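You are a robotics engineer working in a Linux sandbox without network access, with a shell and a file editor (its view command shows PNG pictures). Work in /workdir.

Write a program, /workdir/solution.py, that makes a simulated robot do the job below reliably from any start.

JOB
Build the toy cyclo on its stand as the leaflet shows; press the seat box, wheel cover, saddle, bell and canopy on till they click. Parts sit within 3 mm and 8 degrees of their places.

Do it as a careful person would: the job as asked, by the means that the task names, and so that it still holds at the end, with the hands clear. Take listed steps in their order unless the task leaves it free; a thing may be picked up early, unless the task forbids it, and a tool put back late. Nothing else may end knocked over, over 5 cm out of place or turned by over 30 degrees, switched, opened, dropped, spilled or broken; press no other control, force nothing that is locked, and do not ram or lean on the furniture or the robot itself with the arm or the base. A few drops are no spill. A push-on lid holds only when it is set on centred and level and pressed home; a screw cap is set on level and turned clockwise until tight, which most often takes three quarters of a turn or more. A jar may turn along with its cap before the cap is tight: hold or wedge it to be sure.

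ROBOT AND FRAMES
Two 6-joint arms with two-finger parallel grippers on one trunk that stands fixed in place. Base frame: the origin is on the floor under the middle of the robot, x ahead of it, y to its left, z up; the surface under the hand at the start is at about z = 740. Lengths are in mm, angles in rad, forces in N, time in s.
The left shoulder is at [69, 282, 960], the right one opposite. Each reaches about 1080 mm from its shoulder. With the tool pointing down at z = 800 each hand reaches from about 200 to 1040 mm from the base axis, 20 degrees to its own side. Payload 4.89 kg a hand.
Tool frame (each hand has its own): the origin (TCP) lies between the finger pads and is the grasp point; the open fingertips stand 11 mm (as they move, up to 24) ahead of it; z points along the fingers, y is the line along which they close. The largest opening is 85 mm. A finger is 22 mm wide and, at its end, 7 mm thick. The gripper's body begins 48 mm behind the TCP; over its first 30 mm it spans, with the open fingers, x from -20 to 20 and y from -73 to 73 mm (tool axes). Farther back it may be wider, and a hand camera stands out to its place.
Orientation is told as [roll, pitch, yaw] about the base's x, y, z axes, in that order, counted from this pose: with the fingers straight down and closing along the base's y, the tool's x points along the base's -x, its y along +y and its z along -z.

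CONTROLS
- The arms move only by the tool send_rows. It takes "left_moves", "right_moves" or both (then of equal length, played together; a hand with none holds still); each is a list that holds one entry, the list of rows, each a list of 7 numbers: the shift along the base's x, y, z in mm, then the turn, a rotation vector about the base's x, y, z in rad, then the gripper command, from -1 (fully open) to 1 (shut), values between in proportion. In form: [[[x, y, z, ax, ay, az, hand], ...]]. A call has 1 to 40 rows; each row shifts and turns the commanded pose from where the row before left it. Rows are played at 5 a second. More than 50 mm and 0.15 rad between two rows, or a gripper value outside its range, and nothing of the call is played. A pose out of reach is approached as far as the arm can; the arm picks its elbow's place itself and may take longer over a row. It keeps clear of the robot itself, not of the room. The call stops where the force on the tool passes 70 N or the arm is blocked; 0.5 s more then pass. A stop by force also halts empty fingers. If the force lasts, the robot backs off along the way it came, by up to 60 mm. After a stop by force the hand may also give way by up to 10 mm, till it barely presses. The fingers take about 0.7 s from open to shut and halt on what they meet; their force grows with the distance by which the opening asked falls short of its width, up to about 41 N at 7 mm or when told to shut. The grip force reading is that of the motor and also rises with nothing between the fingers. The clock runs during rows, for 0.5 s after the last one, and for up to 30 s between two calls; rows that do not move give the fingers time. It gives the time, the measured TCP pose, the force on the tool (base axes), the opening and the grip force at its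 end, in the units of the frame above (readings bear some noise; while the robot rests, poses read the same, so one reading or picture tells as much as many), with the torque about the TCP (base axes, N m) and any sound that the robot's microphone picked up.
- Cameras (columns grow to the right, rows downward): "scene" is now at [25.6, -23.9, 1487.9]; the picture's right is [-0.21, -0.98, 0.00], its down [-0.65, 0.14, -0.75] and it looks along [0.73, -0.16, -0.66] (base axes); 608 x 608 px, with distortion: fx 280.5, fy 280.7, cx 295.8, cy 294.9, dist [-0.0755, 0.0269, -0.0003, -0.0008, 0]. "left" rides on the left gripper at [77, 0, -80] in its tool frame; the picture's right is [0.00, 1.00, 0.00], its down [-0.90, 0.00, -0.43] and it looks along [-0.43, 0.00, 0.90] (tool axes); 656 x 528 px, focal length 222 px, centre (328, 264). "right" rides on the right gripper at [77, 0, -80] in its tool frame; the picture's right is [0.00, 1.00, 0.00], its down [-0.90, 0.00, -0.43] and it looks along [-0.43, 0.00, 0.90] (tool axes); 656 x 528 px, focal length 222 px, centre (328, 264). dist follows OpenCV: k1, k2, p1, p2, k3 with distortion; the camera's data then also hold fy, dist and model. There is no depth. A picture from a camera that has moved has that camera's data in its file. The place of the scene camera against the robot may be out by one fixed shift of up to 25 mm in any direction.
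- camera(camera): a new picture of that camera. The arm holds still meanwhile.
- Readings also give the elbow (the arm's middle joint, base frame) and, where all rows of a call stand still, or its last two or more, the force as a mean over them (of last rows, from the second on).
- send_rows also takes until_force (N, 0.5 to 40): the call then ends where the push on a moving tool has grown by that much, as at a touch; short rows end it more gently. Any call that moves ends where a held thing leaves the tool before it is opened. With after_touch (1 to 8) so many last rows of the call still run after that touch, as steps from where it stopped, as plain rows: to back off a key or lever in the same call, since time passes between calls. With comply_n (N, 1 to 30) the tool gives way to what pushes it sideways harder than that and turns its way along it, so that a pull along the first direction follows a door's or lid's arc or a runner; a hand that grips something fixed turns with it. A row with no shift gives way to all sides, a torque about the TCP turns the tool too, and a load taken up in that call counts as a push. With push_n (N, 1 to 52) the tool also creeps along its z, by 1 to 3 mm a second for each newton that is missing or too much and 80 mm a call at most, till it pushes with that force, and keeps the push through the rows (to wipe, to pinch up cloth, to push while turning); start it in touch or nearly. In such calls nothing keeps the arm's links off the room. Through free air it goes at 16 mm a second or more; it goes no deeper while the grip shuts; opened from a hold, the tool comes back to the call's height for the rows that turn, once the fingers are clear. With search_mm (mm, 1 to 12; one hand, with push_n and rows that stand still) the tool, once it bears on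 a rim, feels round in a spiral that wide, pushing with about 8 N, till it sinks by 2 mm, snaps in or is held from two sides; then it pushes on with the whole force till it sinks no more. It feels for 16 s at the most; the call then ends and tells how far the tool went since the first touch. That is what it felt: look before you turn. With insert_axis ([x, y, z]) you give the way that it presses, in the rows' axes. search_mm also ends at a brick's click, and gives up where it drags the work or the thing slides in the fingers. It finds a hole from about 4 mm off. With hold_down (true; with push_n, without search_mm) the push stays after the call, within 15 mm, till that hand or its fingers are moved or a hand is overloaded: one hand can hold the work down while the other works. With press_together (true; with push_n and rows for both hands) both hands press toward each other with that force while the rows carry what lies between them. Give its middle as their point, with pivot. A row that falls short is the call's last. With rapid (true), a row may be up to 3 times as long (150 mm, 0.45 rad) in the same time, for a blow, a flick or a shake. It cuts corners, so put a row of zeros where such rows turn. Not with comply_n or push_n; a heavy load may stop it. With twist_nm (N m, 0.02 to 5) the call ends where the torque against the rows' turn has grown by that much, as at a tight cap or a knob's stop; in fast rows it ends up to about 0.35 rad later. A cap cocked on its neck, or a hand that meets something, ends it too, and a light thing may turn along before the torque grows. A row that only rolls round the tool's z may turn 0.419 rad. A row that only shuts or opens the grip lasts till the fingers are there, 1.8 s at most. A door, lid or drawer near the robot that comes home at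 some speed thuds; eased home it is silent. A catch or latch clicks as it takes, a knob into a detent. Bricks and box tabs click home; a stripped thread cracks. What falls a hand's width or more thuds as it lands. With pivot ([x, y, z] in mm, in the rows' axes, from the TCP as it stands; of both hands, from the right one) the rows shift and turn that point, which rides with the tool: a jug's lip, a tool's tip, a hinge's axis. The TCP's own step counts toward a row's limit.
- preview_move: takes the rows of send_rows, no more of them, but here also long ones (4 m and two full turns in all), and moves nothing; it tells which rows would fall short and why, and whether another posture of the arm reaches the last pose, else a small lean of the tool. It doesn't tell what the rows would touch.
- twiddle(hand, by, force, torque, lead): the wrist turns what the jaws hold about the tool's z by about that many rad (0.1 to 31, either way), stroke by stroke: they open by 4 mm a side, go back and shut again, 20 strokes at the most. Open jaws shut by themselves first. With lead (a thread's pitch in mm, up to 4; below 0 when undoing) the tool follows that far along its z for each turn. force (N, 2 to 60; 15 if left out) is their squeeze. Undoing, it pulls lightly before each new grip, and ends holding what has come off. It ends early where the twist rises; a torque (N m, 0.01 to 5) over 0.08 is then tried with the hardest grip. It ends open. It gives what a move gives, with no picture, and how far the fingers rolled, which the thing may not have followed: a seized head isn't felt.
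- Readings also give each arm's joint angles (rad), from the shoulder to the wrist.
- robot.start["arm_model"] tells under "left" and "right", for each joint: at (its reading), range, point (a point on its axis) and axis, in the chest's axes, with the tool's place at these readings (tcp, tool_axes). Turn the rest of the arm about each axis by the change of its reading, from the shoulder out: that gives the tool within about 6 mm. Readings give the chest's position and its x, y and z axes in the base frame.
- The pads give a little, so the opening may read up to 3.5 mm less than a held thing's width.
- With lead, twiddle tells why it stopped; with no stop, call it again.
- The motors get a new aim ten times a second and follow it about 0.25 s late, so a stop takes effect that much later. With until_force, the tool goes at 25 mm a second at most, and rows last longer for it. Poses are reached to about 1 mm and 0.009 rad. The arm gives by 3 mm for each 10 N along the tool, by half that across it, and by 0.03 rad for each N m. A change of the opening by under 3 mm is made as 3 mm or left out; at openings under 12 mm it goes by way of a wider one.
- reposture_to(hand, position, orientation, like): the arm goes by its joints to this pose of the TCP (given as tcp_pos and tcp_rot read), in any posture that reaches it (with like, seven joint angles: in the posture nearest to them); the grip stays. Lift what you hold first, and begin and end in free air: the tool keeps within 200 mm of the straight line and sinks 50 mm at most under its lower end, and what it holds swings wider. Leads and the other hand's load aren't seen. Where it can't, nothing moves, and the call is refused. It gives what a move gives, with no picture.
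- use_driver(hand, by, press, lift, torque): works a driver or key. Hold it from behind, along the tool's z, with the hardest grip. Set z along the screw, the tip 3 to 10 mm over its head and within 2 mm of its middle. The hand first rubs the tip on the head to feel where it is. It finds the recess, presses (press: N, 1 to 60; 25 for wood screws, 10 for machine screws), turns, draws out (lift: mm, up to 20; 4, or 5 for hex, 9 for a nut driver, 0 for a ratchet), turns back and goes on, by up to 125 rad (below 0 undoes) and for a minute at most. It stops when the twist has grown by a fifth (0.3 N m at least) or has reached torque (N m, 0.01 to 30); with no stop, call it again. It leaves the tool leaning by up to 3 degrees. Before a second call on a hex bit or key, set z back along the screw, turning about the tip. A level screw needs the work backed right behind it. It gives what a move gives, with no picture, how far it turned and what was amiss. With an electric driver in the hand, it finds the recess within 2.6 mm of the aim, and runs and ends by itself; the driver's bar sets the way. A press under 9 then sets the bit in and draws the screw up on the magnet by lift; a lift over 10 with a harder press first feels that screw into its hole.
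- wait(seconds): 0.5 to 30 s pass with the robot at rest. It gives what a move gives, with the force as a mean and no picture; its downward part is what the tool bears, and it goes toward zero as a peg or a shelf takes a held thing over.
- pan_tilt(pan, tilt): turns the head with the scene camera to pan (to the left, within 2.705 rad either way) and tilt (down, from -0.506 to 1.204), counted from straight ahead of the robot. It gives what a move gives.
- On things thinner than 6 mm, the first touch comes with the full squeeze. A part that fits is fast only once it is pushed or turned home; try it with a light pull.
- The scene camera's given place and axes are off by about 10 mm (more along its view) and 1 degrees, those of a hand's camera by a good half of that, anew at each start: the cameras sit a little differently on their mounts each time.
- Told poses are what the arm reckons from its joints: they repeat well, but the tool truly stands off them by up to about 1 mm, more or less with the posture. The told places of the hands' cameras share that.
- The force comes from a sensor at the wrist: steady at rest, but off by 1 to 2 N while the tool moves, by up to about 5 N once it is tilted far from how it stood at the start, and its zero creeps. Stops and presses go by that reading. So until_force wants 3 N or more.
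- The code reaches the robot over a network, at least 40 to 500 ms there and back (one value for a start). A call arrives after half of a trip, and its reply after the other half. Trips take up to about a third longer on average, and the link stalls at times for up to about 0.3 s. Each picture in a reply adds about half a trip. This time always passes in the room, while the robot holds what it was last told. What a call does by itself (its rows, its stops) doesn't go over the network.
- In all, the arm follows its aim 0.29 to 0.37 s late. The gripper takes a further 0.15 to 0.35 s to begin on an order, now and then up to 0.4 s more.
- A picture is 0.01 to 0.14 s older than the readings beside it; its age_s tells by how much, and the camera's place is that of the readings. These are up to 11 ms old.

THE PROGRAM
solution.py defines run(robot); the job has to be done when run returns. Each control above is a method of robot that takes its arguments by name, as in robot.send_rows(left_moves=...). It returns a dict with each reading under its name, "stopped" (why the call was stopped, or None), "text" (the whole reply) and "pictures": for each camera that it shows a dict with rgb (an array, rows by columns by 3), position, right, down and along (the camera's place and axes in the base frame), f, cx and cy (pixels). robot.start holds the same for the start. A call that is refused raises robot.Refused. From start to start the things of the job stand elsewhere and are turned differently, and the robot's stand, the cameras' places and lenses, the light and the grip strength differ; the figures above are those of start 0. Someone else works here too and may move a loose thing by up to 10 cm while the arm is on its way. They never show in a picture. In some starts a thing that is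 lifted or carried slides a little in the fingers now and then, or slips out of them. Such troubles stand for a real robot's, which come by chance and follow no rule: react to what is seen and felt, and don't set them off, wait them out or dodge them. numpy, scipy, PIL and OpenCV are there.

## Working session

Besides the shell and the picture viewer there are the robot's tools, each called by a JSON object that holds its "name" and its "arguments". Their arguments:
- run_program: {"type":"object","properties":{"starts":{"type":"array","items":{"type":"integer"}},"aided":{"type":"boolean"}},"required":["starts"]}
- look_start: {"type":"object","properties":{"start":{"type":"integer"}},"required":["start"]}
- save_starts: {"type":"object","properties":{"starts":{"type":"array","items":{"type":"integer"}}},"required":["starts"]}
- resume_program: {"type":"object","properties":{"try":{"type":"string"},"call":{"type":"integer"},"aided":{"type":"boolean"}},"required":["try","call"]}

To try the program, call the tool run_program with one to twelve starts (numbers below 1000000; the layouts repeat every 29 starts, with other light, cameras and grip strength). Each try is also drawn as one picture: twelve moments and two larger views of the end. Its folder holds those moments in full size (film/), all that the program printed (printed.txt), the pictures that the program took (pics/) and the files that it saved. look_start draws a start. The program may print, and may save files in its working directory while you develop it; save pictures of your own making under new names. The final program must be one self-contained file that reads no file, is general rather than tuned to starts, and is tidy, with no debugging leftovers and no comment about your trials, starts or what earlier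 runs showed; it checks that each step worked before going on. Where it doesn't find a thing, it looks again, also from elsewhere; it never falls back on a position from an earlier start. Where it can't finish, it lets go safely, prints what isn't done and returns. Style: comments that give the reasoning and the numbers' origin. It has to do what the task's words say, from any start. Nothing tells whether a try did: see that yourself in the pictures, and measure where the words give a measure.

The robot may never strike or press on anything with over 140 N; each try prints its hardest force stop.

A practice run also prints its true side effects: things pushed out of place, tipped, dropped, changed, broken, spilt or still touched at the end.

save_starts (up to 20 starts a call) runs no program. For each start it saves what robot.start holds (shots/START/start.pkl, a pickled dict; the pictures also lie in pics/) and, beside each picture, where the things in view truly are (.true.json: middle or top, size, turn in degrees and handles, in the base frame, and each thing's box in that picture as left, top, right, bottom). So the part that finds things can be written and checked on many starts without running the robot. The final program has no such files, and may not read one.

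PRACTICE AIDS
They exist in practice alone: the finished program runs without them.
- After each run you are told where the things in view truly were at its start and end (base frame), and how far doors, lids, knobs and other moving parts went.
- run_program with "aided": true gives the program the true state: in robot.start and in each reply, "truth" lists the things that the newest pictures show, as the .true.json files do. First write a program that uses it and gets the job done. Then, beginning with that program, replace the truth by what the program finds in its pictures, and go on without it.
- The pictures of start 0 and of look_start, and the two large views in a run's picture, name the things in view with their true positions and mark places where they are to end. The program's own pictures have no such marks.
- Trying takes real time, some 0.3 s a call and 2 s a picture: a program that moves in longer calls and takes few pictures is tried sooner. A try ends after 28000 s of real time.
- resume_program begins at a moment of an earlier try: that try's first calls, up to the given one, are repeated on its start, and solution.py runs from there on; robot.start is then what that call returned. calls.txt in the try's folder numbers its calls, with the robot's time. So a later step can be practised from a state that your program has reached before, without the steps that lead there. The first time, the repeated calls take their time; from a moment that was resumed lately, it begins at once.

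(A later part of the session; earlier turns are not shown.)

```bash
cd /workdir && cat src/f_arm.py src/z_dev.py; cat res.py sb.py lk.py; ls runs
```

```text
# ----------------------------------------------------------------------------
# Arms
# ----------------------------------------------------------------------------

CAMERA_IN_TOOL = np.array([77.0, 0.0, -80.0])
FULL_OPENING = 85.0
LINK_RADIUS = 62.0


def fingertip(opening):
    """How far the tips stand ahead of the TCP: 11 to 24 mm, swung on links of 57 mm."""
    return 11 + 0.935 * (np.sqrt(57.15 ** 2 - (opening / 2 - 4.9) ** 2) - 43.05)


@functools.cache
def hand_solids(opening, with_body=True):
    """The gripper in the tool's axes; its own camera sees only the fingers and the palm."""
    half, tip, share = opening / 2, fingertip(opening), opening / FULL_OPENING
    knuckle_y, knuckle_z = 55 + 8 * share, -67 - 21 * share
    links = np.array([(half + 0.5, tip - 38), (half + 13, tip - 37), (half + 30, tip - 44), (half + 33, tip - 50),
                      (knuckle_y + 7, knuckle_z), (knuckle_y, knuckle_z - 8), (30, -97), (6, -80)])
    links = links[ConvexHull(links).vertices]
    solids = [prism([(21, -48), (40, -80), (38, -100), (-38, -100), (-40, -80), (-21, -48)], 0, -22, 22, "hand")]
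    for side in (1, -1):
        solids += [box(-11, 11, side * half, side * (half + 7), tip - 38, tip, "hand"),
                   box(-8, 8, side * (half + 7), side * (half + 12.5), tip - 40, tip - 6, "hand"),
                   prism(links * (side, 1), 0, -19.5, 19.5, "hand")]
    if with_body:  # wrist, camera and the connector opposite it
        solids += [rod(2, 0, 0, 41, -210, -92, "hand", sides=10), box(38, 101, -16, 16, -126, -78, "hand"),
                   box(-63, -30, -18, 18, -122, -80, "hand")]
    return solids


def line(A, B, step=40.0):
    """Poses on the straight way from A to B, one for each row; a row may turn by 0.15 rad."""
    distance, angle = gap(A, B)
    count = int(max(distance / step, angle / 0.13)) + 1
    return [between(A, B, k / count) for k in range(1, count + 1)]


@functools.cache
def hand_in_view(opening):
    """What the hand hides from its camera, with a millimetre to spare."""
    solids = []
    for s in hand_solids(opening, False):
        grown = s.corners + np.sign(s.corners - s.middle) * (1.0, 0.5, 1.0)
        solids.append(Solid(*np.split(grown, 2), "hand"))
    return Shape(solids, step=10)


class Trouble(Exception):
    """A step didn't work."""


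class Arm:
    """One arm: its readings, its kinematics and plain moves."""

    def __init__(self, robot, side, sounds):
        self.robot, self.side, self.sounds = robot, side, sounds
        model = robot.start["arm_model"][side]
        point, axis = np.array(model["point"]), np.array(model["axis"])
        flat = np.eye(3) - np.outer(axis[1], axis[1])
        wrist = point[5] + axis[5] * ((point[6] - point[5]) @ axis[5])
        self.base = point[0] + robot.start["chest position"]
        self.outside = np.sign(self.base[1])
        self.sense = np.sign(axis[0][2])  # the left arm mirrors the right
        self.upper, self.fore = norm((point[3] - point[1]) @ flat), norm((point[4] - point[3]) @ flat)
        self.link, self.offset = norm((wrist - point[4]) @ flat), (wrist - point[0]) @ axis[1]
        self.tool_length = norm(model["tcp"] - wrist)
        # Stay clear of the joints' stops, and of a stretched elbow or wrist, where the arm is unsteady.
        self.limits = np.delete(model["range"], 2, 0) + (0.08, -0.08)
        self.limits[2, 0], self.limits[4] = 0.35, (0.5, np.pi - 0.5)
        self.mount = np.eye(4)
        self.grip = -1.0
        self.read(robot.start)

    def listen(self, reply):
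        self.sounds += re.findall("snap|pop|thud", str(reply.get("heard")).replace("click", "snap"))
        return reply

    def read(self, reply):
        turn = Rotation.from_euler("xyz", reply[f"{self.side}_tcp_rot"]).as_matrix()
        self.tool = pose(reply[f"{self.side}_tcp_pos"], turn @ TOOL_DOWN)
        self.opening = reply[f"{self.side}_grip_width"]
        return self.listen(reply)

    def joints(self, T, slack=0.0):
        """The joint angles (elbow up) for a pose of the tool; None if out of reach."""
        ahead = T[:3, 2]
        wrist = T[:3, 3] - self.tool_length * ahead - self.base
        span = np.hypot(wrist[0], wrist[1])
        if span < abs(self.offset) + 60:
            return None
        pan = np.arctan2(wrist[1], wrist[0]) - np.arcsin(self.offset / span)
        outward, sideways = rot(pan * Z).T[:2]
        link = unit(np.cross(ahead, sideways))
        r, z = (wrist - self.link * link) @ np.c_[outward, Z]
        cosine = (r * r + z * z - self.upper ** 2 - self.fore ** 2) / (2 * self.upper * self.fore)
        if abs(cosine) >= 1:
            return None
        elbow = np.arccos(cosine)
        shoulder = np.arctan2(r, z) - np.arctan2(self.fore * np.sin(elbow), self.upper + self.fore * cosine)
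        roll = np.arctan2(link @ T[:3, 1], -link @ T[:3, 0])
        q = np.array([self.sense * pan, shoulder, elbow, shoulder + elbow + np.arctan2(link[2], link @ outward),
                      np.arccos(np.clip(self.sense * ahead @ sideways, -1, 1)), self.sense * roll])
        return q if (q > self.limits[:, 0] - slack).all() and (q < self.limits[:, 1] + slack).all() else None

    def posture(self, q):
        """The tool's pose at joint angles q, and the corners of the arm's line from shoulder to wrist."""
        pan = rot(self.sense * q[0] * Z)
        bent = pan @ rot((q[1] + q[2] - q[3]) * Y)
        aside = self.offset * pan[:, 1]
        links = [aside, self.upper * pan @ rot(q[1] * Y) @ Z, -aside, self.fore * pan @ rot((q[1] + q[2]) * Y) @ Z,
                 aside, self.link * bent[:, 0]]
        corners = self.base + np.cumsum(links, axis=0)
        axes = bent @ rot(self.sense * (np.pi / 2 - q[4]) * X) @ TOOL_DOWN @ rot(self.sense * q[5] * Z)
        return pose(corners[-1] + self.tool_length * axes[:, 2], axes), corners

    def spine(self, T):
        """Points along the arm as far as the hand's root; the links lie within LINK_RADIUS of them."""
        q = self.joints(T, slack=0.4)
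        if q is None:
            return None
        corners = np.vstack([self.posture(q)[1], apply(T, -170 * Z)])
        return np.vstack([np.linspace(a, b, int(norm(b - a) / 45) + 2) for a, b in itertools.pairwise(corners)])

    def swing(self, A, B):
        """Poses from A to B with all joints turning evenly, which keeps them within their ranges."""
        a, b = self.joints(A, slack=0.4), self.joints(B, slack=0.4)
        coarse = [self.posture(q)[0] for q in np.linspace(a, b, 9)]
        count = int(8 * max(max(np.divide(gap(*pair), (42, 0.13))) for pair in itertools.pairwise(coarse))) + 1
        return [self.posture(q)[0] for q in np.linspace(a, b, count + 1)[1:]]

    def send(self, rows, **options):
        """Plays rows; tells whether they ended at the touch that was asked for."""
        rows = [[*map(float, row), self.grip] for row in rows]
        try:
            stopped = self.read(self.robot.send_rows(**{f"{self.side}_moves": [rows]}, **options))["stopped"]
        except self.robot.Refused as refusal:
            raise Trouble(str(refusal)) from refusal
        if stopped and ("until_force" not in options or "left the tool" in stopped):
            raise Trouble(stopped)
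        return bool(stopped)

    def follow(self, poses, **options):
        rows = [np.r_[B[:3, 3] - A[:3, 3], rotvec(B[:3, :3] @ A[:3, :3].T)]
                for A, B in itertools.pairwise([self.tool] + poses)]
        return any(self.send(rows[first:first + 40], **options) for first in range(0, len(rows), 40))

    def move(self, T, step=40.0, **options):
        return self.follow(line(self.tool, T, step), **options)

    def set_opening(self, opening):
        self.grip = float(np.clip(1 - 2 * opening / FULL_OPENING, -1, 1))
        self.send(np.zeros((2, 6)))

    def look(self):
        view = View(self.listen(self.robot.camera(camera=self.side))["pictures"][self.side], self.side)
        view.mount, view.hand = self.mount, [(hand_in_view(round(self.opening)), self.tool)]
        return view


# ---- dev hooks (not part of the final program) ----
import pickle, time, traceback
np.set_printoptions(precision=2, suppress=True, linewidth=170)
def _show(T): return f"{np.round(T[:3,3],1)} {np.round(Rotation.from_matrix(T[:3,:3]).as_euler('xyz',degrees=True),1)}"
class _Spy:
    def __init__(s, robot): s.r, s.start, s.n, s.truth, s.last, s.Refused, s.t, s.aim = robot, robot.start, globals().get('CALL0', 0), {}, None, robot.Refused, 0, {}
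    def __getattr__(s, k):
        def call(**a):
            d = getattr(s.r, k)(**a); s.n += 1
            for t in d.get('truth', []): s.truth[t['name']] = t
            if 'heard' in d: print('   HEARD', s.n, d['heard'], a.get('push_n', ''))
            if k == 'send_rows':
                side = 'left' if 'left_moves' in a else 'right'; rows = np.array(a[side + '_moves'][0]); p = np.array(d[side + '_tcp_pos'])
                with open('track.txt', 'a') as f: print(s.n, side, int(bool(d['stopped'])), int('push_n' in a), *rows[:, :3].sum(0).round(3), *p, *d[side + '_contact_force'], d[side + '_grip_width'], file=f)
            if k == 'camera': s.last = d['pictures'][a['camera']]
            else:
                s.t = d['time_s']
                if d['stopped'] and ('until_force' not in a or 'as was asked' not in d['stopped']): print('   STOP', s.n, d['stopped'][:100], _job.load and _show(_job.load.pose))
            return d
        return call
_spy = None; _job = None
def _wrap(cls, k, after):
    f = getattr(cls, k)
    def g(self, *a, **kw):
        t = time.time(); r = f(self, *a, **kw); after(self, a, r, time.time() - t); return r
    setattr(cls, k, g)
def _looked(arm, a, view, t):
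    view.n = _spy.n
    pickle.dump(dict(side=arm.side, tool=arm.tool, opening=arm.opening, mount=arm.mount, poses=dict(_job.poses), built=list(_job.placed), truth=dict(_spy.truth),
                     held=_job.load and (_job.load.name, _job.load.grip), pic={k: v for k, v in _spy.last.items() if k != 'rgb'}), open(f'look{_spy.n:03d}.pkl', 'wb'))
_wrap(Arm, 'look', _looked)
def _planned(j, a, h, t):
    tl = lambda s: round(np.degrees(np.arccos(-(s.part @ h.grasp.tool)[2, 2])))
    print(f"[{_spy.n}] {a[0]}: {h.arm.side} {'FINAL' if h.final else 'via '+_show(h.end.part)} w={h.grasp.width} open {h.start.opening:.0f}/{h.end.opening:.0f} tilt {tl(h.start)}/{tl(h.end)} cost {h.cost:.1f} at {h.start.part[:2,3].round()} ({t:.1f}s)")
_wrap(Job, 'plan', _planned)
_sight = Job.sight; _fits = []
def _s(j, *a):
    r = _sight(j, *a); _fits.append(r); return r
Job.sight = _s
_measure = Job.measure_grip
def _m(j):
    _fits.clear(); l = j.load; g0, s0 = l.grip, l.settled; r = _measure(j); m = SHAPES[l.name].middle; p = j.place(l.name)[:3, 3]
    d = apply(l.grip, m) - apply(g0, m); a = rotvec(l.grip @ inv(g0)) / DEG
    if s0 is not l.settled or norm(d) > 1.5 or norm(a) > 1.5 or _fits[0][2].share < 0.45:
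        print(f"   [{_spy.n}] {'SLID' if s0 is not l.settled else 'grip'} {d} {a} shift {apply(r, p) - p} sup", ' '.join(f"{f[2].share:.2f}/{f[2].evidence:.0f}" for f in _fits), f"of {_fits[0][2].borders:.0f}")
    return r
Job.measure_grip = _m
_check = Job.check_seat
def _c(j, view, name):
    _fits.clear(); place = j.poses[name]
    try: _check(j, view, name)
    finally:
        T, shift, s = max(_fits, key=lambda f: f[2].evidence); off = inv(shift @ place) @ T; d, a = offset(name, T, shift @ place)
        if d > 1.5 or a > 2.5 * DEG or s.share < 0.45 or name == 'canopy': print(f"   [{view.n}] seat {name} {apply(off, SHAPES[name].middle) - SHAPES[name].middle} {rotvec(off) / DEG} sup {s.share:.2f}/{s.borders:.0f}")
Job.check_seat = _c
_lmove = Load.move
def _lm(l, T, **o):
    r = _lmove(l, T, **o)
    if r and o.get('until_force') != 3: print(f"   [{_spy.n}] touch {o['until_force']} N at {(l.pose - T)[:3, 3]}")
    return r
Load.move = _lm
_wrap(Job, 'calibrate', lambda j, a, r, t: len(a[1]) > 1 and print('   mounts', [_show(x.mount) for x in j.arms], 'stand', _show(j.poses['stand'])))
_find = find
def find(c, name, known, rests, tumbled=False, expected=()):
    t = time.time(); r = _find(c, name, known, rests, tumbled, expected)
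    moved = r and len(expected) == 1 and offset(name, r.pose, expected[0])
    if not r or (name != 'stand' and (not r.plausible or r.support.share < 0.45 or (_job.table is not None and (len(c) > 1 or moved[0] > 2 or moved[1] > 0.05)))):
        print(f"   [{_spy.n}] find {name} ({len(c)} views, {len(rests)}{'t' * tumbled}, {time.time() - t:.0f}s)", r and f"area {r.paint_share:.2f} edges {r.support.share:.2f}/{r.support.borders:.0f} {_show(r.pose)} mid {apply(r.pose, SHAPES[name].middle).round()}",
              {k: v for k, v in _spy.truth.get({'frame': 'cyclo frame'}.get(name, name), {}).items() if k in ('centre', 'tilt', 'yaw')})
    return r
_advance = Job.advance
_KEYS = ('poses', 'table', 'placed', 'clicked', 'sagging', 'lost', 'handicap', 'presses')
def _adv(j, name):
    if not j.load: pickle.dump(dict({k: getattr(j, k) for k in _KEYS}, arms=[(a.mount, a.grip) for a in j.arms], n=_spy.n), open(f'state{_spy.n:03d}.pkl', 'wb'))
    return _advance(j, name)
Job.advance = _adv
_init = Job.__init__
def _new(self, robot):
    global _job
    _job = self; _init(self, robot)
    if st := globals().get('RESUME'):
        for k in _KEYS:
            if k in st: setattr(self, k, st[k])
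        self.clicked = [n for n in PLACES if n in self.clicked]
        for a, (m, g) in zip(self.arms, st['arms']): a.mount, a.grip = m, g
        self.take_stock = lambda: None
Job.__init__ = _new
_run = run
def run(robot):
    global _spy
    _spy = _Spy(robot); t = time.time()
    try: _run(_spy)
    except Exception: traceback.print_exc(file=__import__('sys').stdout)
    out = []
    for n in PLACES:
        if (q := _spy.truth.get({'frame': 'cyclo frame'}.get(n, n))) and 'stand' in _job.poses:
            e = np.array(q['centre']) - apply(_job.place(n), SHAPES[n].middle)
            if norm(e) > 1.6 or q['tilt'] > 2 and n not in IN_RACK: out.append(f"{n} {e.round(1)} tilt {q['tilt']}")
    print(f'calls {_spy.n} sim {_spy.t:.0f}s real {time.time() - t:.0f}s off:', out)
# res.py <run prefix> <call>: dev build that resumes from that run's saved state
import sys,glob,pickle,base64
src=''.join(open(f).read() for f in sorted(glob.glob('src/[a-z]_*.py')))
run=glob.glob(f'runs/{sys.argv[1]}*')[0]; st=pickle.load(open(f'{run}/state{int(sys.argv[2]):03d}.pkl','rb'))
src+=f"\nimport base64\nRESUME=pickle.loads(base64.b64decode({base64.b64encode(pickle.dumps(st))!r})); CALL0={st['n']}\n"
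if len(sys.argv)>3: src+=open(sys.argv[3]).read()
open('solution.py','w').write(src); print(run,st.get('built') or st.get('placed'))
def sub(f,a,b,n=1):
    f='/workdir/src/'+f; s=open(f).read(); assert s.count(a)==n,(f,a,s.count(a)); open(f,'w').write(s.replace(a,b))
def cut(f,a,b,new):
    """replace from the start of a up to the start of b (or the end)"""
    f='/workdir/src/'+f; s=open(f).read(); i=s.index(a); j=s.index(b,i+1) if b else len(s); open(f,'w').write(s[:i]+new+s[j:])
# lk.py run n1 n2 ... : overlay of the model on saved looks (env S scale, C crop or P part, N columns, RAW)
from dev import *
def look(run,n):
    if not os.path.isdir(run): run=glob.glob(f'/workdir/runs/{run}*')[0]
    d=pickle.load(open(f'{run}/look{n:03d}.pkl','rb')); L=sorted(glob.glob(f'{run}/look*.pkl'),key=lambda f:int(f.split('look')[-1][:-4])); F=[f for f in sorted(glob.glob(f'{run}/pics/*.png'),key=lambda f:int(os.path.basename(f).split('_')[0])) if '/000_' not in f and 'scene' not in f]; f=F[len(F)-len(L)+L.index(f'{run}/look{n:03d}.pkl')]
    v=View(dict(d['pic'],rgb=cv2.imread(f)[:,:,::-1]),d['side']); v.mount=d['mount']; v.hand=[(hand_in_view(round(d['opening'])),d['tool'])]; v.n=n
    P=dict(d['poses'])
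    if d['held']: P[d['held'][0]]=d['tool']@d['held'][1]
    return v,P,d
def looks(run): return sorted(int(f.split('look')[-1][:-4]) for f in glob.glob(glob.glob(f'/workdir/runs/{run}*')[0]+'/look*.pkl'))
def zoom(v,P,name,size=440,raw=False,T=None):
    T=P[name] if T is None else T
    px=v.project(apply(T,SHAPES[name].corners)); c=(px.min(0)+px.max(0))/2; h=max((px.max(0)-px.min(0)).max()/2*1.25,20); S=size/(2*h)
    M=np.array([[S,0,size/2-S*c[0]],[0,S,size/2-S*c[1]]]); im=cv2.warpAffine((255*(v.rgb[:,:,::-1]/255)**0.8).astype('u1'),M,(size,size),flags=cv2.INTER_CUBIC)
    if not raw:
        pts,ac,due,cr=outline(v,SHAPES[name],T,[(SHAPES[m],U) for m,U in P.items() if m!=name])
        for p,k in zip(v.project(apply(T,pts))@M[:,:2].T+M[:,2],cr): cv2.circle(im,(int(round(p[0])),int(round(p[1]))),1,(255,255,0) if k else (255,0,255),-1)
    cv2.putText(im,str(v.n),(5,20),0,0.7,(0,255,0),2); return im
if __name__=='__main__':
    ims=[]; S=float(os.environ.get('S',1)); crop=eval(os.environ.get('C','(0,0,656,450)'))
    for n in map(int,sys.argv[2:]):
        v,P,d=look(sys.argv[1],n)
        if os.environ.get('P'):
            name=os.environ['P']; T=P.get(name); 
            if T is None: T=last
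            last=T; ims.append(zoom(v,P,name,raw=bool(os.environ.get('RAW')),T=T)); continue
        im=overlay(v,P if not os.environ.get('RAW') else {},S,crop).copy(); cv2.putText(im,str(n),(5,20),0,0.7,(0,255,0),2); ims.append(im)
    cv2.imwrite('v/a.png',tile(ims,int(os.environ.get('N',3))))
002_start1
004_start2
005_start2
006_start2
007_start2
008_start29
008_start32
008_start34
008_start36
008_start37
008_start40
008_start42
008_start45
008_start51
008_start52
009_start32
010_start32
011_start32
011_start34
012_start32
012_start34
013_start34
014_start34
015_start32
015_start36
015_start40
015_start51
016_start51
017_start51
018_start51
019_start32
020_start59
020_start60
020_start62
020_start64
020_start67
020_start68
```

```bash
cd /workdir && cat src/d_vision.py src/e_find.py
```

```text
# ----------------------------------------------------------------------------
# Pictures and edge fitting
# ----------------------------------------------------------------------------

def tint(rgb):
    """Log brightness and two log colour ratios: light and colour cast only add to them."""
    r, g, b = np.moveaxis(np.log(np.asarray(rgb, np.float32) + 12), -1, 0)
    return np.stack([(r + g + b) / 3, r - g, g - b], -1)


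GAMMA = 2.2  # of the pictures; edges blur in linear light
EDGE_WEIGHTS = np.array([0.45, 1.3, 1.0], np.float32)  # shadows change brightness, not colour
CREASE_STEP = (0.12, 0, 0)  # two faces of one paint differ by about a quarter in brightness
# What lies behind a border may be in the thing's shadow: its loss of log brightness, and the trust in that.
SHADES = ((0, 1), (0.35, 0.8), (0.7, 0.8))


class View:
    """One picture with its camera. mount: told camera axes -> true ones."""

    def __init__(self, picture, side=None):
        self.rgb = picture["rgb"].astype(np.float32)
        self.light = 255 * (self.rgb / 255) ** GAMMA
        self.tints = tint(cv2.GaussianBlur(self.rgb, (0, 0), 0.7))
        axes = np.array([picture["right"], picture["down"], picture["along"]]).T
        self.told = pose(picture["position"], Rotation.from_matrix(axes).as_matrix())
        self.f = np.array([picture["f"], picture.get("fy", picture["f"])])
        self.centre = np.array([picture["cx"], picture["cy"]]) - 0.5
        self.dist = np.array(picture.get("dist", np.zeros(5)), float)
        self.side, self.mount, self.hand = side, np.eye(4), []

    @property
    def camera(self):
        return self.told @ self.mount

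    def pixels(self, local):
        """Pixels of points given in the camera's axes."""
        xy = local[..., :2] / np.maximum(local[..., 2:], 1e-3)
        if self.dist.any():
            k1, k2, p1, p2, k3 = self.dist
            x, y = xy[..., 0], xy[..., 1]
            r2 = np.minimum(x * x + y * y, 4.0)
            radial = 1 + r2 * (k1 + r2 * (k2 + r2 * k3))
            xy = np.stack([x * radial + 2 * p1 * x * y + p2 * (r2 + 2 * x * x),
                           y * radial + 2 * p2 * x * y + p1 * (r2 + 2 * y * y)], -1)
        return xy * self.f + self.centre

    def project(self, points):
        return self.pixels(apply(inv(self.camera), points))

    def rays(self, pixels):
        xy = (pixels - self.centre) / self.f
        if self.dist.any():
            xy = cv2.undistortPoints(xy.reshape(-1, 1, 2), np.eye(3), self.dist).reshape(xy.shape)
        return unit(np.c_[xy, np.ones(len(xy))]) @ self.camera[:3, :3].T

    def inside(self, pixels, margin=3):
        size = np.array(self.rgb.shape[1::-1])
        return ((pixels > margin) & (pixels < size - 1 - margin)).all(-1)


def sample(image, pixels):
    pixels = pixels.astype(np.float32)
    return cv2.remap(image, pixels[..., 0], pixels[..., 1], cv2.INTER_LINEAR,
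                     borderMode=cv2.BORDER_REPLICATE)


def outline(view, shape, T, others, spacing=2.5):
    """The visible borders that a shape would show at pose T.

    Gives per border point: its place on the shape, the way across it in the
    picture (toward the farther side), the step in tint that is due there, and
    whether it is a mere crease between like paints, which shows by its shading alone.
    """
    to_camera = inv(view.camera) @ T
    eye = inv(to_camera)[:3, 3]
    sight = shape.edge_point - eye
    front_a, front_b = dot(shape.edge_face_a, sight) < 0, dot(shape.edge_face_b, sight) < 0
    bend = dot(shape.edge_face_a, shape.edge_face_b)
    rim = front_a != front_b
    k = np.flatnonzero(rim | (front_a & front_b & (bend < 0.8)))
    points, way = shape.edge_point[k], shape.edge_way[k]
    # A rounded edge shows its rim a little inside of the sharp one.
    faces = shape.edge_face_a[k] + shape.edge_face_b[k]
    out = unit(np.cross(way, sight[k]))
    out *= np.sign(dot(out, faces))[:, None]
    points = points + (rim[k] * shape.edge_bevel[k])[:, None] * (out - faces / (1 + bend[k])[:, None])
    local = apply(to_camera, points)
    at = view.pixels(local)
    along = view.pixels(apply(to_camera, points + 0.1 * way)) - at
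    # Thin the samples out to one for every few pixels of border.
    share = np.minimum(norm(along) * 10 * shape.edge_length[k] / spacing, 1)
    keep = (local[:, 2] > 15) & view.inside(at) & (k * 0.618034 % 1 < share)
    points, at, along, distance = points[keep], at[keep], unit(along[keep]), norm(local[keep])
    across = np.c_[-along[:, 1], along[:, 0]]
    if not len(points):
        return points, across, points, np.zeros(0, bool)
    rays = view.rays(np.vstack([at + d * across for d in (-2.2, -0.9, 0, 0.9, 2.2)]))
    far, owner, paint, normal = cast(view.camera[:3, 3], rays, [(shape, T)] + others + view.hand)
    far, owner, paint, normal = far.reshape(5, -1), owner.reshape(5, -1), paint.reshape(5, -1), normal.reshape(5, -1, 3)
    due = (TINTS[paint[3]] - TINTS[paint[1]]) * EDGE_WEIGHTS
    crease = norm(due) < 0.1
    way = np.where(far[3] >= far[1], 1, -1)[:, None]
    across, due = way * across, way * due
    due[crease] = CREASE_STEP
    keep = ((far[2] > distance - 2) & (paint[0] == paint[1]) & (paint[3] == paint[4])
            & ((owner[1] == 0) | (owner[3] == 0)) & (paint != PAINT["hand"]).all(0)
            & ~(crease & (dot(normal[1], normal[3]) > 0.6)))
    return points[keep], across[keep], due[keep], crease[keep]


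def find_edges(view, at, across, due, crease, reach):
    """Searches across each border point for its step: pixel and clearness (0 to 1)."""
    t = np.arange(-reach - 1, reach + 1.01, 0.5)
    profile = sample(view.tints, at[:, None] + t[:, None] * across[:, None]) * EDGE_WEIGHTS
    step = profile[:, 4:] - profile[:, :-4]
    t = t[2:-2]
    response = 0
    for shade, trust in SHADES:
        shaded = due - np.outer(~crease, shade * EDGE_WEIGHTS[0] * X)
        along = dot(step, unit(shaded)[:, None])
        along[crease] = np.abs(along[crease])  # either face may be the brighter one
        along *= np.clip(along / (norm(step) + 1e-6), 0, 1)  # steps of another colour count less
        response = np.maximum(response, trust * along / (0.5 * np.maximum(norm(shaded), CREASE_STEP[0])[:, None]))
    strength = np.minimum(response, 1.5)
    peak = np.zeros_like(response, bool)
    peak[:, 1:-1] = (response[:, 1:-1] >= response[:, :-2]) & (response[:, 1:-1] > response[:, 2:])
    score = np.where(peak, strength * np.exp(-0.5 * (t / reach) ** 2), 0)
    best = score.argmax(1)
    clear = np.where(score.max(1) > 0, np.clip(strength[np.arange(len(at)), best], 0, 1), 0)
    found = at + t[best][:, None] * across
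    # The logarithm draws a blurred edge to its dark side, so the fine place is the
    # centroid of the step in the plain values, with brightness again counting less.
    u = np.arange(-2, 2.01, 0.5)
    for _ in range(2):
        values = sample(view.light, found[:, None] + u[:, None] * across[:, None])
        rise = values[:, -2:].mean(1) - values[:, :2].mean(1)
        grey = unit(values.mean(1))
        rise -= (0.85 * ~crease * dot(rise, grey))[:, None] * grey
        slope = np.maximum(dot(np.diff(values, axis=1), rise[:, None]), 0) ** 2
        found += (slope @ (u[1:] - 0.25) / (slope.sum(1) + 1e-6))[:, None] * across
    return found, clear


class Freedom:
    """A rigid motion that a fit may give to the named bodies, or to the cameras of some views.

    shift and turn are the spreads expected along and about the frame's axes.
    """

    def __init__(self, moves, shift, turn, frame=None):
        self.moves, self.frame = moves, frame
        self.spread = np.r_[np.broadcast_to(shift, 3), np.broadcast_to(turn, 3)] + 1e-6
        self.amount = np.zeros(6)

    @property
    def motion(self):
        return pose(self.amount[:3], rot(self.amount[3:]))


class Support:
    """How well the pictures bear out a body's borders."""

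    def __init__(self):
        self.borders = self.matched = self.evidence = 0.0

    def add(self, matched, crease):
        self.borders += (~crease).sum()
        self.matched += matched[~crease].sum()
        self.evidence += (matched - 0.4).sum()  # by chance, some 0.2 to 0.3 of the points match

    @property
    def share(self):
        return self.matched / max(self.borders, 1)


def fit(views, poses, freedoms, reaches=(6, 3, 2)):
    """Moves bodies and cameras till the bodies' borders lie on the pictures' edges.

    Gives the new poses and the support of each body that was free. reaches are the
    pixels searched on either side of a border in each round.
    """
    start, poses, mounts = poses, dict(poses), [view.mount for view in views]
    cameras_free = any(f.frame is None for f in freedoms)
    names = [n for n in poses if cameras_free or any(n in f.moves for f in freedoms)]
    spread = np.concatenate([f.spread for f in freedoms])
    for reach in reaches:
        borders = []
        for view, name in itertools.product(views, names):
            others = [(SHAPES[n], T) for n, T in poses.items() if n != name]
            points, across, due, crease = outline(view, SHAPES[name], poses[name], others)
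            if len(points) > 3:
                at = view.project(apply(poses[name], points))
                borders.append((view, name, points, across, crease, *find_edges(view, at, across, due, crease, reach)))
        for _ in range(4):
            amounts = np.concatenate([f.amount for f in freedoms])
            normal, pull = np.diag(spread ** -2), amounts / spread ** 2
            support = {name: Support() for name in names}
            for view, name, points, across, crease, found, clear in borders:
                world = apply(poses[name], points)
                local = apply(inv(view.camera), world)
                miss = dot(view.pixels(local) - found, across)
                slope = across * view.f / local[:, 2:]
                slope = np.c_[slope, -dot(slope, local[:, :2]) / local[:, 2]] @ view.camera[:3, :3].T
                jacobian = np.zeros((len(miss), len(spread)))
                for k, f in enumerate(freedoms):
                    if name in f.moves or view in f.moves:
                        frame, sign = (view.camera, -1) if f.frame is None else (f.frame, 1)
                        lever = np.cross(world - frame[:3, 3], slope)
                        jacobian[:, 6 * k:6 * k + 6] = sign * np.c_[slope @ frame[:3, :3], lever @ frame[:3, :3]]
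                # An edge is found to 0.4 px, and those of one body in one picture share an error of 0.08 px.
                weight = clear ** 2 * np.where(crease, 0.3, 1) / (1 + (miss / (0.25 * reach)) ** 2)
                weight /= 0.4 ** 2 + 0.08 ** 2 * len(miss)
                normal += jacobian.T @ (jacobian * weight[:, None])
                pull += jacobian.T @ (weight * miss)
                support[name].add(clear * np.exp(-0.5 * (miss / 0.8) ** 2), crease)
            for f, change in zip(freedoms, np.linalg.solve(normal, pull).reshape(-1, 6)):
                f.amount = f.amount - change
            for name in names:
                poses[name] = start[name]
                for f in freedoms:
                    if name in f.moves:
                        poses[name] = f.frame @ f.motion @ inv(f.frame) @ poses[name]
            for view, mount in zip(views, mounts):
                view.mount = functools.reduce(np.matmul, [f.motion for f in freedoms if view in f.moves], mount)
    return poses, support


# ----------------------------------------------------------------------------
# Finding things on the table
# ----------------------------------------------------------------------------

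WORK_AREA = np.array([(230, -800), (1200, 540)])  # the part of the table that the hands reach
SIGHTS = unit(np.array([d for d in itertools.product((-2, -1, 0, 1, 2), repeat=3) if max(map(abs, d)) == 2], float))
ON_TABLE, ANY_WAY = np.eye(6)[[0, 1, 5]], 0.6 * np.eye(6)  # the ways in which a thing can move: shift, turn
RANDOM = np.random.default_rng(0)


def in_work_area(points):
    return ((points[..., :2] > WORK_AREA[0]) & (points[..., :2] < WORK_AREA[1])).all(-1)


class Canvas:
    """A view at half size: how well each pixel matches each paint, and what is known to be there."""

    def __init__(self, view, known):
        self.view, self.eye, self.drawn = view, view.camera[:3, 3], {}
        rows, self.columns = view.rgb.shape[0] // 2, view.rgb.shape[1] // 2
        pixels = 2.0 * np.mgrid[:self.columns, :rows].T.reshape(-1, 2)
        self.rays = view.rays(pixels)
        self.hand_far, _, self.hand_paint, _ = cast(self.eye, self.rays, view.hand)
        ground = self.eye + self.rays * ((TABLE_Z - self.eye[2]) / np.minimum(self.rays[:, 2:], -1e-3))
        self.usable = in_work_area(ground) & np.isinf(self.hand_far)
        bare = self.usable & np.isinf(self._draw(known)[0])
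        tints = view.tints[:2 * rows:2, :2 * self.columns:2].reshape(-1, 3)
        table = self._table_tint(tints, pixels / view.centre - 1, bare if bare.sum() > 500 else np.isinf(self.hand_far))
        self.match = self._matches(tints - table)

    @staticmethod
    def _table_tint(tints, at, bare):
        """The table is the main bright thing in view; a quadratic follows its lighting."""
        u, v = at.T
        terms = np.c_[np.ones(len(u)), u, v, u * u, u * v, v * v]
        t, b = tints[bare][::5], terms[bare][::5]
        level, bend = np.median(t[t[:, 0] >= np.median(t[:, 0])], 0), np.zeros((6, 3))
        for width in (2, 1.5, 1, 1):
            weight = np.exp(-0.5 * norm((t - level - b @ bend) / np.multiply(width, (0.08, 0.02, 0.03))) ** 2)[:, None]
            stiffness = np.diag([1e-6, 1, 1, 1, 1, 1]) * 0.002 * len(t)
            bend = np.linalg.solve(b.T @ (b * weight) + stiffness, b.T @ (weight * (t - level)))
        return level + terms @ bend

    @staticmethod
    def _matches(tints):
        """Per paint and pixel, 1 where no paint fits better, falling to 0."""
        likelihood = []
        for mean, (gloss,) in zip(TINTS, GLOSS):
            a, b = unit(mean[1:] - TINTS[PAINT["grey"], 1:] + 1e-3)
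            scale = np.array([(1 / 0.27, 0, 0), np.array((0, a, b)) / gloss, np.array((0, -b, a)) / (0.012 + 0.3 * gloss)])
            miss = (tints - mean).astype(np.float32) @ scale.T.astype(np.float32)
            likelihood.append((1 + dot(miss, miss) / 5) ** -4 / np.float32(gloss))
        return (likelihood / np.maximum(np.max(likelihood, 0), 0.02)) ** 0.7

    def _draw(self, poses):
        """Per pixel, the distance and the paint of the nearest of these bodies."""
        nearest, paint = self.hand_far, self.hand_paint
        for name, T in poses.items():
            if name not in self.drawn or self.drawn[name][0] is not T:
                far, _, painted, _ = cast(self.eye, self.rays, [(SHAPES[name], T)])
                self.drawn[name] = T, far.astype(np.float32), painted.astype(np.uint8)
            _, far, painted = self.drawn[name]
            nearest, paint = np.minimum(nearest, far), np.where(far < nearest, painted, paint)
        return nearest, paint

    def explain(self, poses):
        """Takes these bodies as known; gain is then what each paint would explain better."""
        self.far, paint = self._draw(poses)
        # A pixel that matches neither paint counts a little against the new one.
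        self.gain = self.match - np.maximum(self.match[paint, np.arange(len(paint))], 0.3 * (1 - self.match))


@functools.cache
def skin_in_sight(shape):
    """Some skin points, their paints, and the area that each shows toward each of SIGHTS."""
    k = np.linspace(0, len(shape.skin) - 1, min(len(shape.skin), 320)).astype(int)
    points, areas = shape.skin[k], []
    for way in SIGHTS:
        eye = shape.middle + 3000 * way
        far = cast(eye, unit(points - eye), [(shape, np.eye(4))])[0]
        areas.append(np.maximum(shape.skin_normal[k] @ way, 0) * (far > norm(points - eye) - 0.5))
    areas = np.array(areas) * shape.skin_area.sum() / len(k)
    keep = (areas.max(0) > 0) & ~np.isin(shape.skin_paint[k], [PAINT[p] for p in ("cream", "spokes", "steel")])  # these tell nothing
    return points[keep], shape.skin_paint[k][keep], areas[:, keep]


@functools.cache
def resting_poses(name):
    """The ways in which a thing can lie on the table, at the origin; the upright one first."""
    shape = SHAPES[name]
    volumes = [ConvexHull(s.corners).volume for s in shape.solids]
    weight_at = np.average([s.middle for s in shape.solids], axis=0, weights=volumes)
    hull = ConvexHull(shape.corners)
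    height = -(hull.equations[:, :3] @ weight_at + hull.equations[:, 3])
    downs = [-Z]
    for k in np.argsort(height):
        down = hull.equations[k, :3]
        foot = weight_at + height[k] * down
        stable = (hull.equations[:, :3] @ foot + hull.equations[:, 3]).max() < 0.01
        if name in ROUND:
            new = all(abs((apply(same, downs) - down) @ ROUND[name]).min() > 0.2 for same in SAME_AFTER[name])
        else:
            new = all(max(apply(same, downs) @ down) < 0.9 for same in SAME_AFTER[name])
        if stable and new:
            downs.append(down)
    turns = [pose(axes=swing_onto(down, -Z)) for down in downs]
    return [shifted(T, -np.r_[apply(T, shape.middle)[:2], apply(T, shape.corners)[:, 2].min() - TABLE_Z]) for T in turns]


def middles(shape, poses):
    return poses[:, :3, :3] @ shape.middle + poses[:, :3, 3]


def nudged(shape, poses, shifts, turns):
    """Many poses, each turned about the shape's middle and shifted."""
    moved = poses.copy()
    moved[:, :3, :3] = Rotation.from_rotvec(turns).as_matrix() @ poses[:, :3, :3]
    moved[:, :3, 3] += middles(shape, poses) + shifts - middles(shape, moved)
    return moved


def painted_area(canvases, shape, poses):
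    """Per pose: the area (mm2, summed over the views) that it explains, and that which it shows."""
    points, paints, areas = skin_in_sight(shape)
    explained, shown = np.zeros(len(poses)), np.zeros(len(poses))
    for canvas in canvases:
        T = inv(canvas.view.camera) @ poses
        local = points @ T[:, :3, :3].transpose(0, 2, 1) + T[:, None, :3, 3]
        way = -np.einsum("hi,hij->hj", middles(shape, T), T[:, :3, :3])
        at = canvas.view.pixels(local)
        inside = canvas.view.inside(at)
        column, row = np.moveaxis(np.where(inside[..., None], at / 2 + 0.5, 0).astype(int), -1, 0)
        k = row * canvas.columns + column
        area = areas[(way @ SIGHTS.T).argmax(1)] * (inside & (dot(local, local) < canvas.far[k] ** 2))
        explained += dot(area, canvas.gain[paints, k])
        shown += area.sum(1)
    return explained, shown


def first_guesses(canvases, shape, rests, count, tumbled):
    """Random poses that each put a skin point on the ray of a pixel with that point's paint."""
    points, paints, _ = skin_in_sight(shape)
    guesses = [np.zeros((0, 4, 4))]
    for canvas, paint in itertools.product(canvases, np.unique(paints)):
        pixels, own = np.flatnonzero(canvas.usable & (canvas.gain[paint] > 0.6)), points[paints == paint]
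        n = min(int(count / len(canvases) * len(own) / len(points)) + 1, 30 * len(pixels))
        if n:
            T = nudged(shape, RANDOM.choice(rests, n), 0, RANDOM.uniform(0, 2 * np.pi, (n, 1)) * Z)
            if tumbled:  # leaning on something, or lying on it
                T = nudged(shape, T, RANDOM.exponential(30, (n, 1)) * Z, RANDOM.normal(0, 0.25, (n, 3)))
            rays = canvas.rays[RANDOM.choice(pixels, n)]
            point = np.einsum("hij,hj->hi", T[:, :3, :3], RANDOM.choice(own, n)) + T[:, :3, 3]
            T[:, :3, 3] += canvas.eye + rays * (point[:, 2:] - canvas.eye[2]) / rays[:, 2:] - point
            guesses.append(T)
    guesses = np.vstack(guesses)
    return guesses[in_work_area(middles(shape, guesses))]


def distinct(name, poses, scores, apart, count):
    """The indices of the best poses that differ from each other in place or by 25 degrees."""
    chosen, order, at = [], np.argsort(-scores), middles(SHAPES[name], poses)
    while len(order) and len(chosen) < count:
        best = order[0]
        chosen.append(best)
        order = order[(norm(at[order] - at[best]) > apart) | (likeness(name, poses[order], poses[best]).max(0) < 0.9)]
    return chosen


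def climb(canvases, shape, poses, steps, ways):
    """Improves each pose by random steps of falling size (mm)."""
    for step in np.repeat(steps, len(ways) - 3 or 1):
        change = step * RANDOM.normal(size=(10 * len(poses), len(ways))) @ ways
        change[::10] = 0
        tries = nudged(shape, np.repeat(poses, 10, axis=0), change[:, :3], change[:, 3:] * 1.5 / shape.radius)
        scores = painted_area(canvases, shape, tries)[0].reshape(-1, 10)
        poses = tries[10 * np.arange(len(poses)) + scores.argmax(1)]
    return poses, scores.max(1)


def search(canvases, name, rests, tumbled):
    """The few poses at which a thing explains most of the pictures."""
    shape, rests, ways = SHAPES[name], np.array(rests), ANY_WAY if tumbled else ON_TABLE
    poses = first_guesses(canvases, shape, rests, 1600 * min(len(rests), 3), tumbled)
    if not len(poses):
        return []
    reach = min(0.25 * shape.radius + 3, 30)
    poses = poses[distinct(name, poses, painted_area(canvases, shape, poses)[0], reach, 24)]
    poses, scores = climb(canvases, shape, poses, np.geomspace(reach, 3, 6), ways)
    # Most parts look much the same turned round, so the best place gets all turns and sides.
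    best = poses[scores.argmax()]
    if tumbled:
        turns = nudged(shape, np.tile(best, (24, 1, 1)), 0, Rotation.create_group("O").as_rotvec() @ best[:3, :3].T)
    else:
        rest = rests[(rests[:, 2, :3] @ best[2, :3]).argmax()]
        yaws = rotvec(best[:3, :3] @ rest[:3, :3].T)[2] + np.tile(np.arange(4) * np.pi / 2, len(rests))
        turns = nudged(shape, np.repeat(rests, 4, axis=0), apply(best, shape.middle) * (1, 1, 0), np.outer(yaws, Z))
    poses = np.vstack([poses[distinct(name, poses, scores, reach, 6)], turns])
    poses, scores = climb(canvases, shape, poses, np.geomspace(0.7 * reach, 0.7, 10), ways)
    return [poses[k] for k in distinct(name, poses, scores, reach, 6 if tumbled else 4) if scores[k] > 0.7 * scores.max()]


def search_between_pads(canvas, name, T, tool):
    """The few poses at which a part that may have slid from T in the fingers explains most of a picture."""
    shape, (x, y, z) = SHAPES[name], tool[:3, :3].T
    turns = RANDOM.normal(0, 0.15, (800, 1)) * y
    shifts = RANDOM.uniform((-14, -6), (14, 26), (800, 2)) @ (x, z)  # farther, it would have left the pads
    poses = nudged(shape, np.tile(T, (800, 1, 1)), shifts + np.cross(turns, apply(T, shape.middle) - tool[:3, 3]), turns)
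    poses = poses[distinct(name, poses, painted_area([canvas], shape, poses)[0], 5, 8)]
    ways = np.array([np.r_[x, 0, 0, 0], np.r_[z, 0, 0, 0], np.r_[0, 0, 0, 0.5 * y]])
    poses, scores = climb([canvas], shape, poses, np.geomspace(2.5, 0.5, 6), ways)
    return poses[distinct(name, poses, scores, 4, 3)]


def stands(name, T):
    """Whether a thing stands upright on the table."""
    return T[2, 2] > 0.9995 and abs(T[2, 3] - resting_poses(name)[0][2, 3]) < 1.2


def loose_freedom(name, T, shift):
    """The freedom of a loose thing; unless it stands on the table, its height and tilt are unsure too."""
    tilt, lift = (0.002, 0.2) if stands(name, T) else (0.15, 2.0)
    turn = min(2 * shift / SHAPES[name].radius, 0.3)
    return Freedom([name], (shift, shift, lift), (tilt, tilt, turn), pose(apply(T, SHAPES[name].middle)))


def misfit(name, T, known):
    """By how many mm a thing would sink into the table or into other things, or float above them."""
    shape = SHAPES[name]
    gaps = [clearance(shape.solids, T, apply(U, SHAPES[other].points)) for other, U in known.items()]
    return abs(min([apply(T, shape.corners)[:, 2].min() - TABLE_Z] + gaps))


class Sighting(NamedTuple):
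    pose: np.ndarray
    area: float  # that it explains, mm2
    paint_share: float  # of the area that it shows
    support: Support

    @property
    def plausible(self):
        """A thing shows 0.4 to 0.95 of its paint and 0.35 to 0.95 of its borders; by chance both stay under 0.3."""
        return self.support.borders > 15 and min(self.paint_share, self.support.share) > 0.22 and (
            self.support.share > 0.42 or self.paint_share + self.support.share > 0.9)


def sighting(canvases, name, known, T, freedom, reaches=(5, 4, 3, 2)):
    """Fits a thing from pose T on, and weighs the result."""
    for canvas in canvases:
        canvas.explain(known)
    poses, support = fit([canvas.view for canvas in canvases], {**known, name: T}, [freedom], reaches)
    explained, shown = np.ravel(painted_area(canvases, SHAPES[name], poses[name][None]))
    return Sighting(poses[name], explained, explained / max(shown, 1), support[name])


def find(canvases, name, known, rests, tumbled=False, expected=()):
    """The best sighting of a thing, or None. Of about equal ones the expected, or else an upright one, wins."""
    for canvas in canvases:
        canvas.explain(known)
    guesses = [*expected, *search(canvases, name, rests, False), *(search(canvases, name, rests, True) if tumbled else ())]
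    found = [sighting(canvases, name, known, T, loose_freedom(name, T, 5)) for T in guesses]
    if not found:
        return None
    most_area, most_evidence = max(max(s.area for s in found), 1), max(max(s.support.evidence for s in found), 10)
    merits = [2 * s.area / most_area + s.support.evidence / most_evidence
              + (0.2 if k < len(expected) else 0.1 * stands(name, s.pose))
              - (0.1 * np.clip(misfit(name, s.pose, known) - 2, 0, 8) if tumbled else 0) for k, s in enumerate(found)]
    return found[np.argmax(merits)]
```

```bash
cd /workdir && cat runs/020_start64/printed.txt | cut -c1-220 | head -120
```

```text
   mounts ['[ 1.4  4.5 -2.8] [-0.4  0.2  0.6]', '[-0.9  5.6  2.6] [-0.2 -0.1  0.5]'] stand [619.5 121.7 740.2] [  0.   0. -90.]
[28] frame: left FINAL w=21.8 open 42/42 tilt 0/0 cost 1.4 at [554. 253.] (2.5s)
[47] front wheel pair: left FINAL w=9.3 open 29/29 tilt 14/0 cost 1.4 at [764. 373.] (0.8s)
   [59] grip [ 1.03  0.17 -0.39] [-0.28  0.44 -0.28] shift [ 0.1  -0.36  0.56] sup 0.44/-2 0.44/-2 0.44/-3 0.47/7 0.12/-98 of 343
   [62] grip [ 0.21 -0.09  0.32] [ 0.14 -0.04 -0.32] shift [-0.11 -0.75 -0.08] sup 0.38/-23 0.39/-19 0.42/-9 0.35/-32 0.07/-106 of 334
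   [67] seat front wheel pair [-0.48  1.7  -1.57] [ 1.3  -0.04  0.15] sup 0.53/304
[67] pedal crank: left FINAL w=36 open 56/56 tilt 15/0 cost 1.9 at [574. 375.] (2.0s)
   [81] grip [0.07 0.25 0.23] [-0.12  0.03 -0.02] shift [-0.26 -0.22 -0.04] sup 0.43/7 0.44/7 0.24/-21 0.41/2 0.32/-9 of 105
[86] single wheel: left FINAL w=9.3 open 29/29 tilt 15/0 cost 2.0 at [660. 375.] (2.7s)
   [102] grip [ 0.   -0.14  0.12] [ 0.1  -0.01  0.01] shift [-0.19 -0.21  0.19] sup 0.41/1 0.43/1 0.25/-4 0.43/1 0.20/-6 of 48
[107] seat box: right FINAL w=67.6 open 82/82 tilt 0/0 cost 1.7 at [ 665. -459.] (2.0s)
   HEARD 135 snap 16
[137] wheel cover: right FINAL w=46.8 open 67/67 tilt 0/0 cost 1.0 at [ 455. -378.] (0.2s)
   HEARD 170 snap 30
   HEARD 172 pop 
wheel cover: the wheel cover isn't fast
   HEARD 186 snap 22
   HEARD 190 pop 
wheel cover: the wheel cover isn't fast
   HEARD 204 snap 22
   HEARD 208 pop 
wheel cover: the wheel cover isn't fast
[209] wheel cover: right via [ 430. -175.  740.] [ 0.  0. 90.] w=46.8 open 67/67 tilt 0/0 cost 1.0 at [ 620. -113.] (1.0s)
[225] single wheel: right FINAL w=9.3 open 29/29 tilt 0/0 cost 1.5 at [ 620. -113.] (3.7s)
   [229] find single wheel (1 views, 2t, 1s) area 0.71 edges 0.46/47 [ 620.9 -116.   789.2] [  4.7  24.5 -90.1] mid [ 621. -116.  789.] {'centre': [620.0, -114.0, 795.0], 'yaw': 90.0, 'tilt': 15}
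wheel cover: the single wheel lies otherwise than planned
[229] single wheel: right FINAL w=9.3 open 29/29 tilt 6/0 cost 2.0 at [ 621. -116.] (6.2s)
   [232] find single wheel (1 views, 2t, 1s) area 0.55 edges 0.48/140 [ 618.9 -114.8  798.1] [ -0.7   6.6 -88. ] mid [ 619. -115.  798.] {'centre': [620.0, -114.0, 795.0], 'yaw': 90.0, 'tilt': 15}
single wheel: the single wheel lies otherwise than planned
[232] single wheel: right FINAL w=9.3 open 29/29 tilt 1/0 cost 1.4 at [ 619. -115.] (2.1s)
   [235] find single wheel (1 views, 2t, 1s) area 0.51 edges 0.61/83 [ 619.7 -114.1  798.7] [-2.8  1.5 91.3] mid [ 620. -114.  799.] {'centre': [620.0, -114.0, 795.0], 'yaw': 90.0, 'tilt': 15}
   [244] grip [ 1.14 -0.66  0.78] [0.32 0.67 0.35] shift [ 0.51 -0.25  0.17] sup 0.62/13 0.70/17 0.53/8 0.59/11 0.66/14 of 62
   [247] grip [-0.19  0.12 -0.58] [-0.29 -0.15 -0.47] shift [ 0.61 -0.33 -0.02] sup 0.41/1 0.41/0 0.36/-3 0.11/-10 0.41/1 of 55
   [249] touch 4 N at [ 0.08 -0.05  4.07]
[253] wheel cover: right FINAL w=46.8 open 67/67 tilt 0/0 cost 1.0 at [ 430. -175.] (0.3s)
   HEARD 285 snap 22
   HEARD 287 pop 
wheel cover: the wheel cover isn't fast
   HEARD 301 snap 22
   HEARD 305 pop 
wheel cover: the wheel cover isn't fast
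   HEARD 319 snap 22
   HEARD 323 pop 
wheel cover: the wheel cover isn't fast
[324] wheel cover: right via [ 430. -175.  740.] [ 0.  0. 90.] w=46.8 open 67/67 tilt 0/0 cost 1.0 at [ 620. -113.] (1.6s)
[340] single wheel: right FINAL w=9.3 open 29/29 tilt 0/0 cost 1.5 at [ 620. -113.] (3.3s)
   [344] find single wheel (1 views, 2t, 1s) area 0.29 edges 0.54/123 [ 619.5 -113.6  795. ] [  1.9  -1.3 -87.7] mid [ 619. -114.  795.] {'centre': [620.0, -113.0, 795.0], 'yaw': -90.0, 'tilt': 15}
   [356] grip [-0.95  0.1   0.16] [ 0.02 -0.58 -0.24] shift [0.21 0.53 0.25] sup 0.43/2 0.43/2 0.41/1 0.35/-3 0.17/-14 of 72
   [363] seat single wheel [ 1.94  0.78 -0.05] [-1.95 -0.13 -1.28] sup 0.58/126
[363] wheel cover: right FINAL w=46.8 open 67/67 tilt 0/0 cost 1.0 at [ 430. -175.] (0.3s)
   HEARD 395 snap 22
   HEARD 397 pop 
wheel cover: the wheel cover isn't fast
   HEARD 411 snap 22
   HEARD 415 pop 
wheel cover: the wheel cover isn't fast
   HEARD 430 snap 30
   HEARD 433 pop 
wheel cover: the wheel cover isn't fast
[434] wheel cover: right via [ 430. -175.  740.] [ 0.  0. 90.] w=46.8 open 67/67 tilt 0/0 cost 1.0 at [ 620. -113.] (1.0s)
[451] single wheel: right FINAL w=9.3 open 29/29 tilt 0/0 cost 1.5 at [ 620. -113.] (3.5s)
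   [455] find single wheel (1 views, 2t, 1s) area 0.30 edges 0.43/73 [ 619.8 -111.4  795.4] [ 2.3  1.5 88.6] mid [ 620. -111.  795.] {'centre': [620.0, -113.0, 795.0], 'yaw': 90.0, 'tilt': 15}
   [464] grip [-1.76 -0.13 -0.05] [-0.04 -1.    0.01] shift [-0.78 -0.39  0.44] sup 0.58/12 0.61/15 0.50/7 0.44/3 0.43/2 of 69
   [467] grip [-0.36  0.35 -0.33] [-0.21 -0.22  0.07] shift [-0.59 -0.2   0.08] sup 0.39/-1 0.45/3 0.17/-6 0.43/1 0.55/3 of 60
   [469] touch 4 N at [ 0.61 -0.25  2.9 ]
[472] wheel cover: right FINAL w=46.8 open 67/67 tilt 0/0 cost 1.0 at [ 430. -175.] (0.2s)
gave up on the wheel cover
Not done: wheel cover, footrest, saddle, seat pad, handlebar, bell, backrest, canopy.
calls 492 sim 1133s real 1365s off: ['front wheel pair [-1.5 -0.7  0.3] tilt 15', 'wheel cover [-0.6 -0.7  1.6] tilt 0', 'footrest [  35.5 -419.6  -60.4] tilt 0', 'saddle [ 220.4 -115.9  -80.9] tilt 90', 'seat pad [ 211.
```

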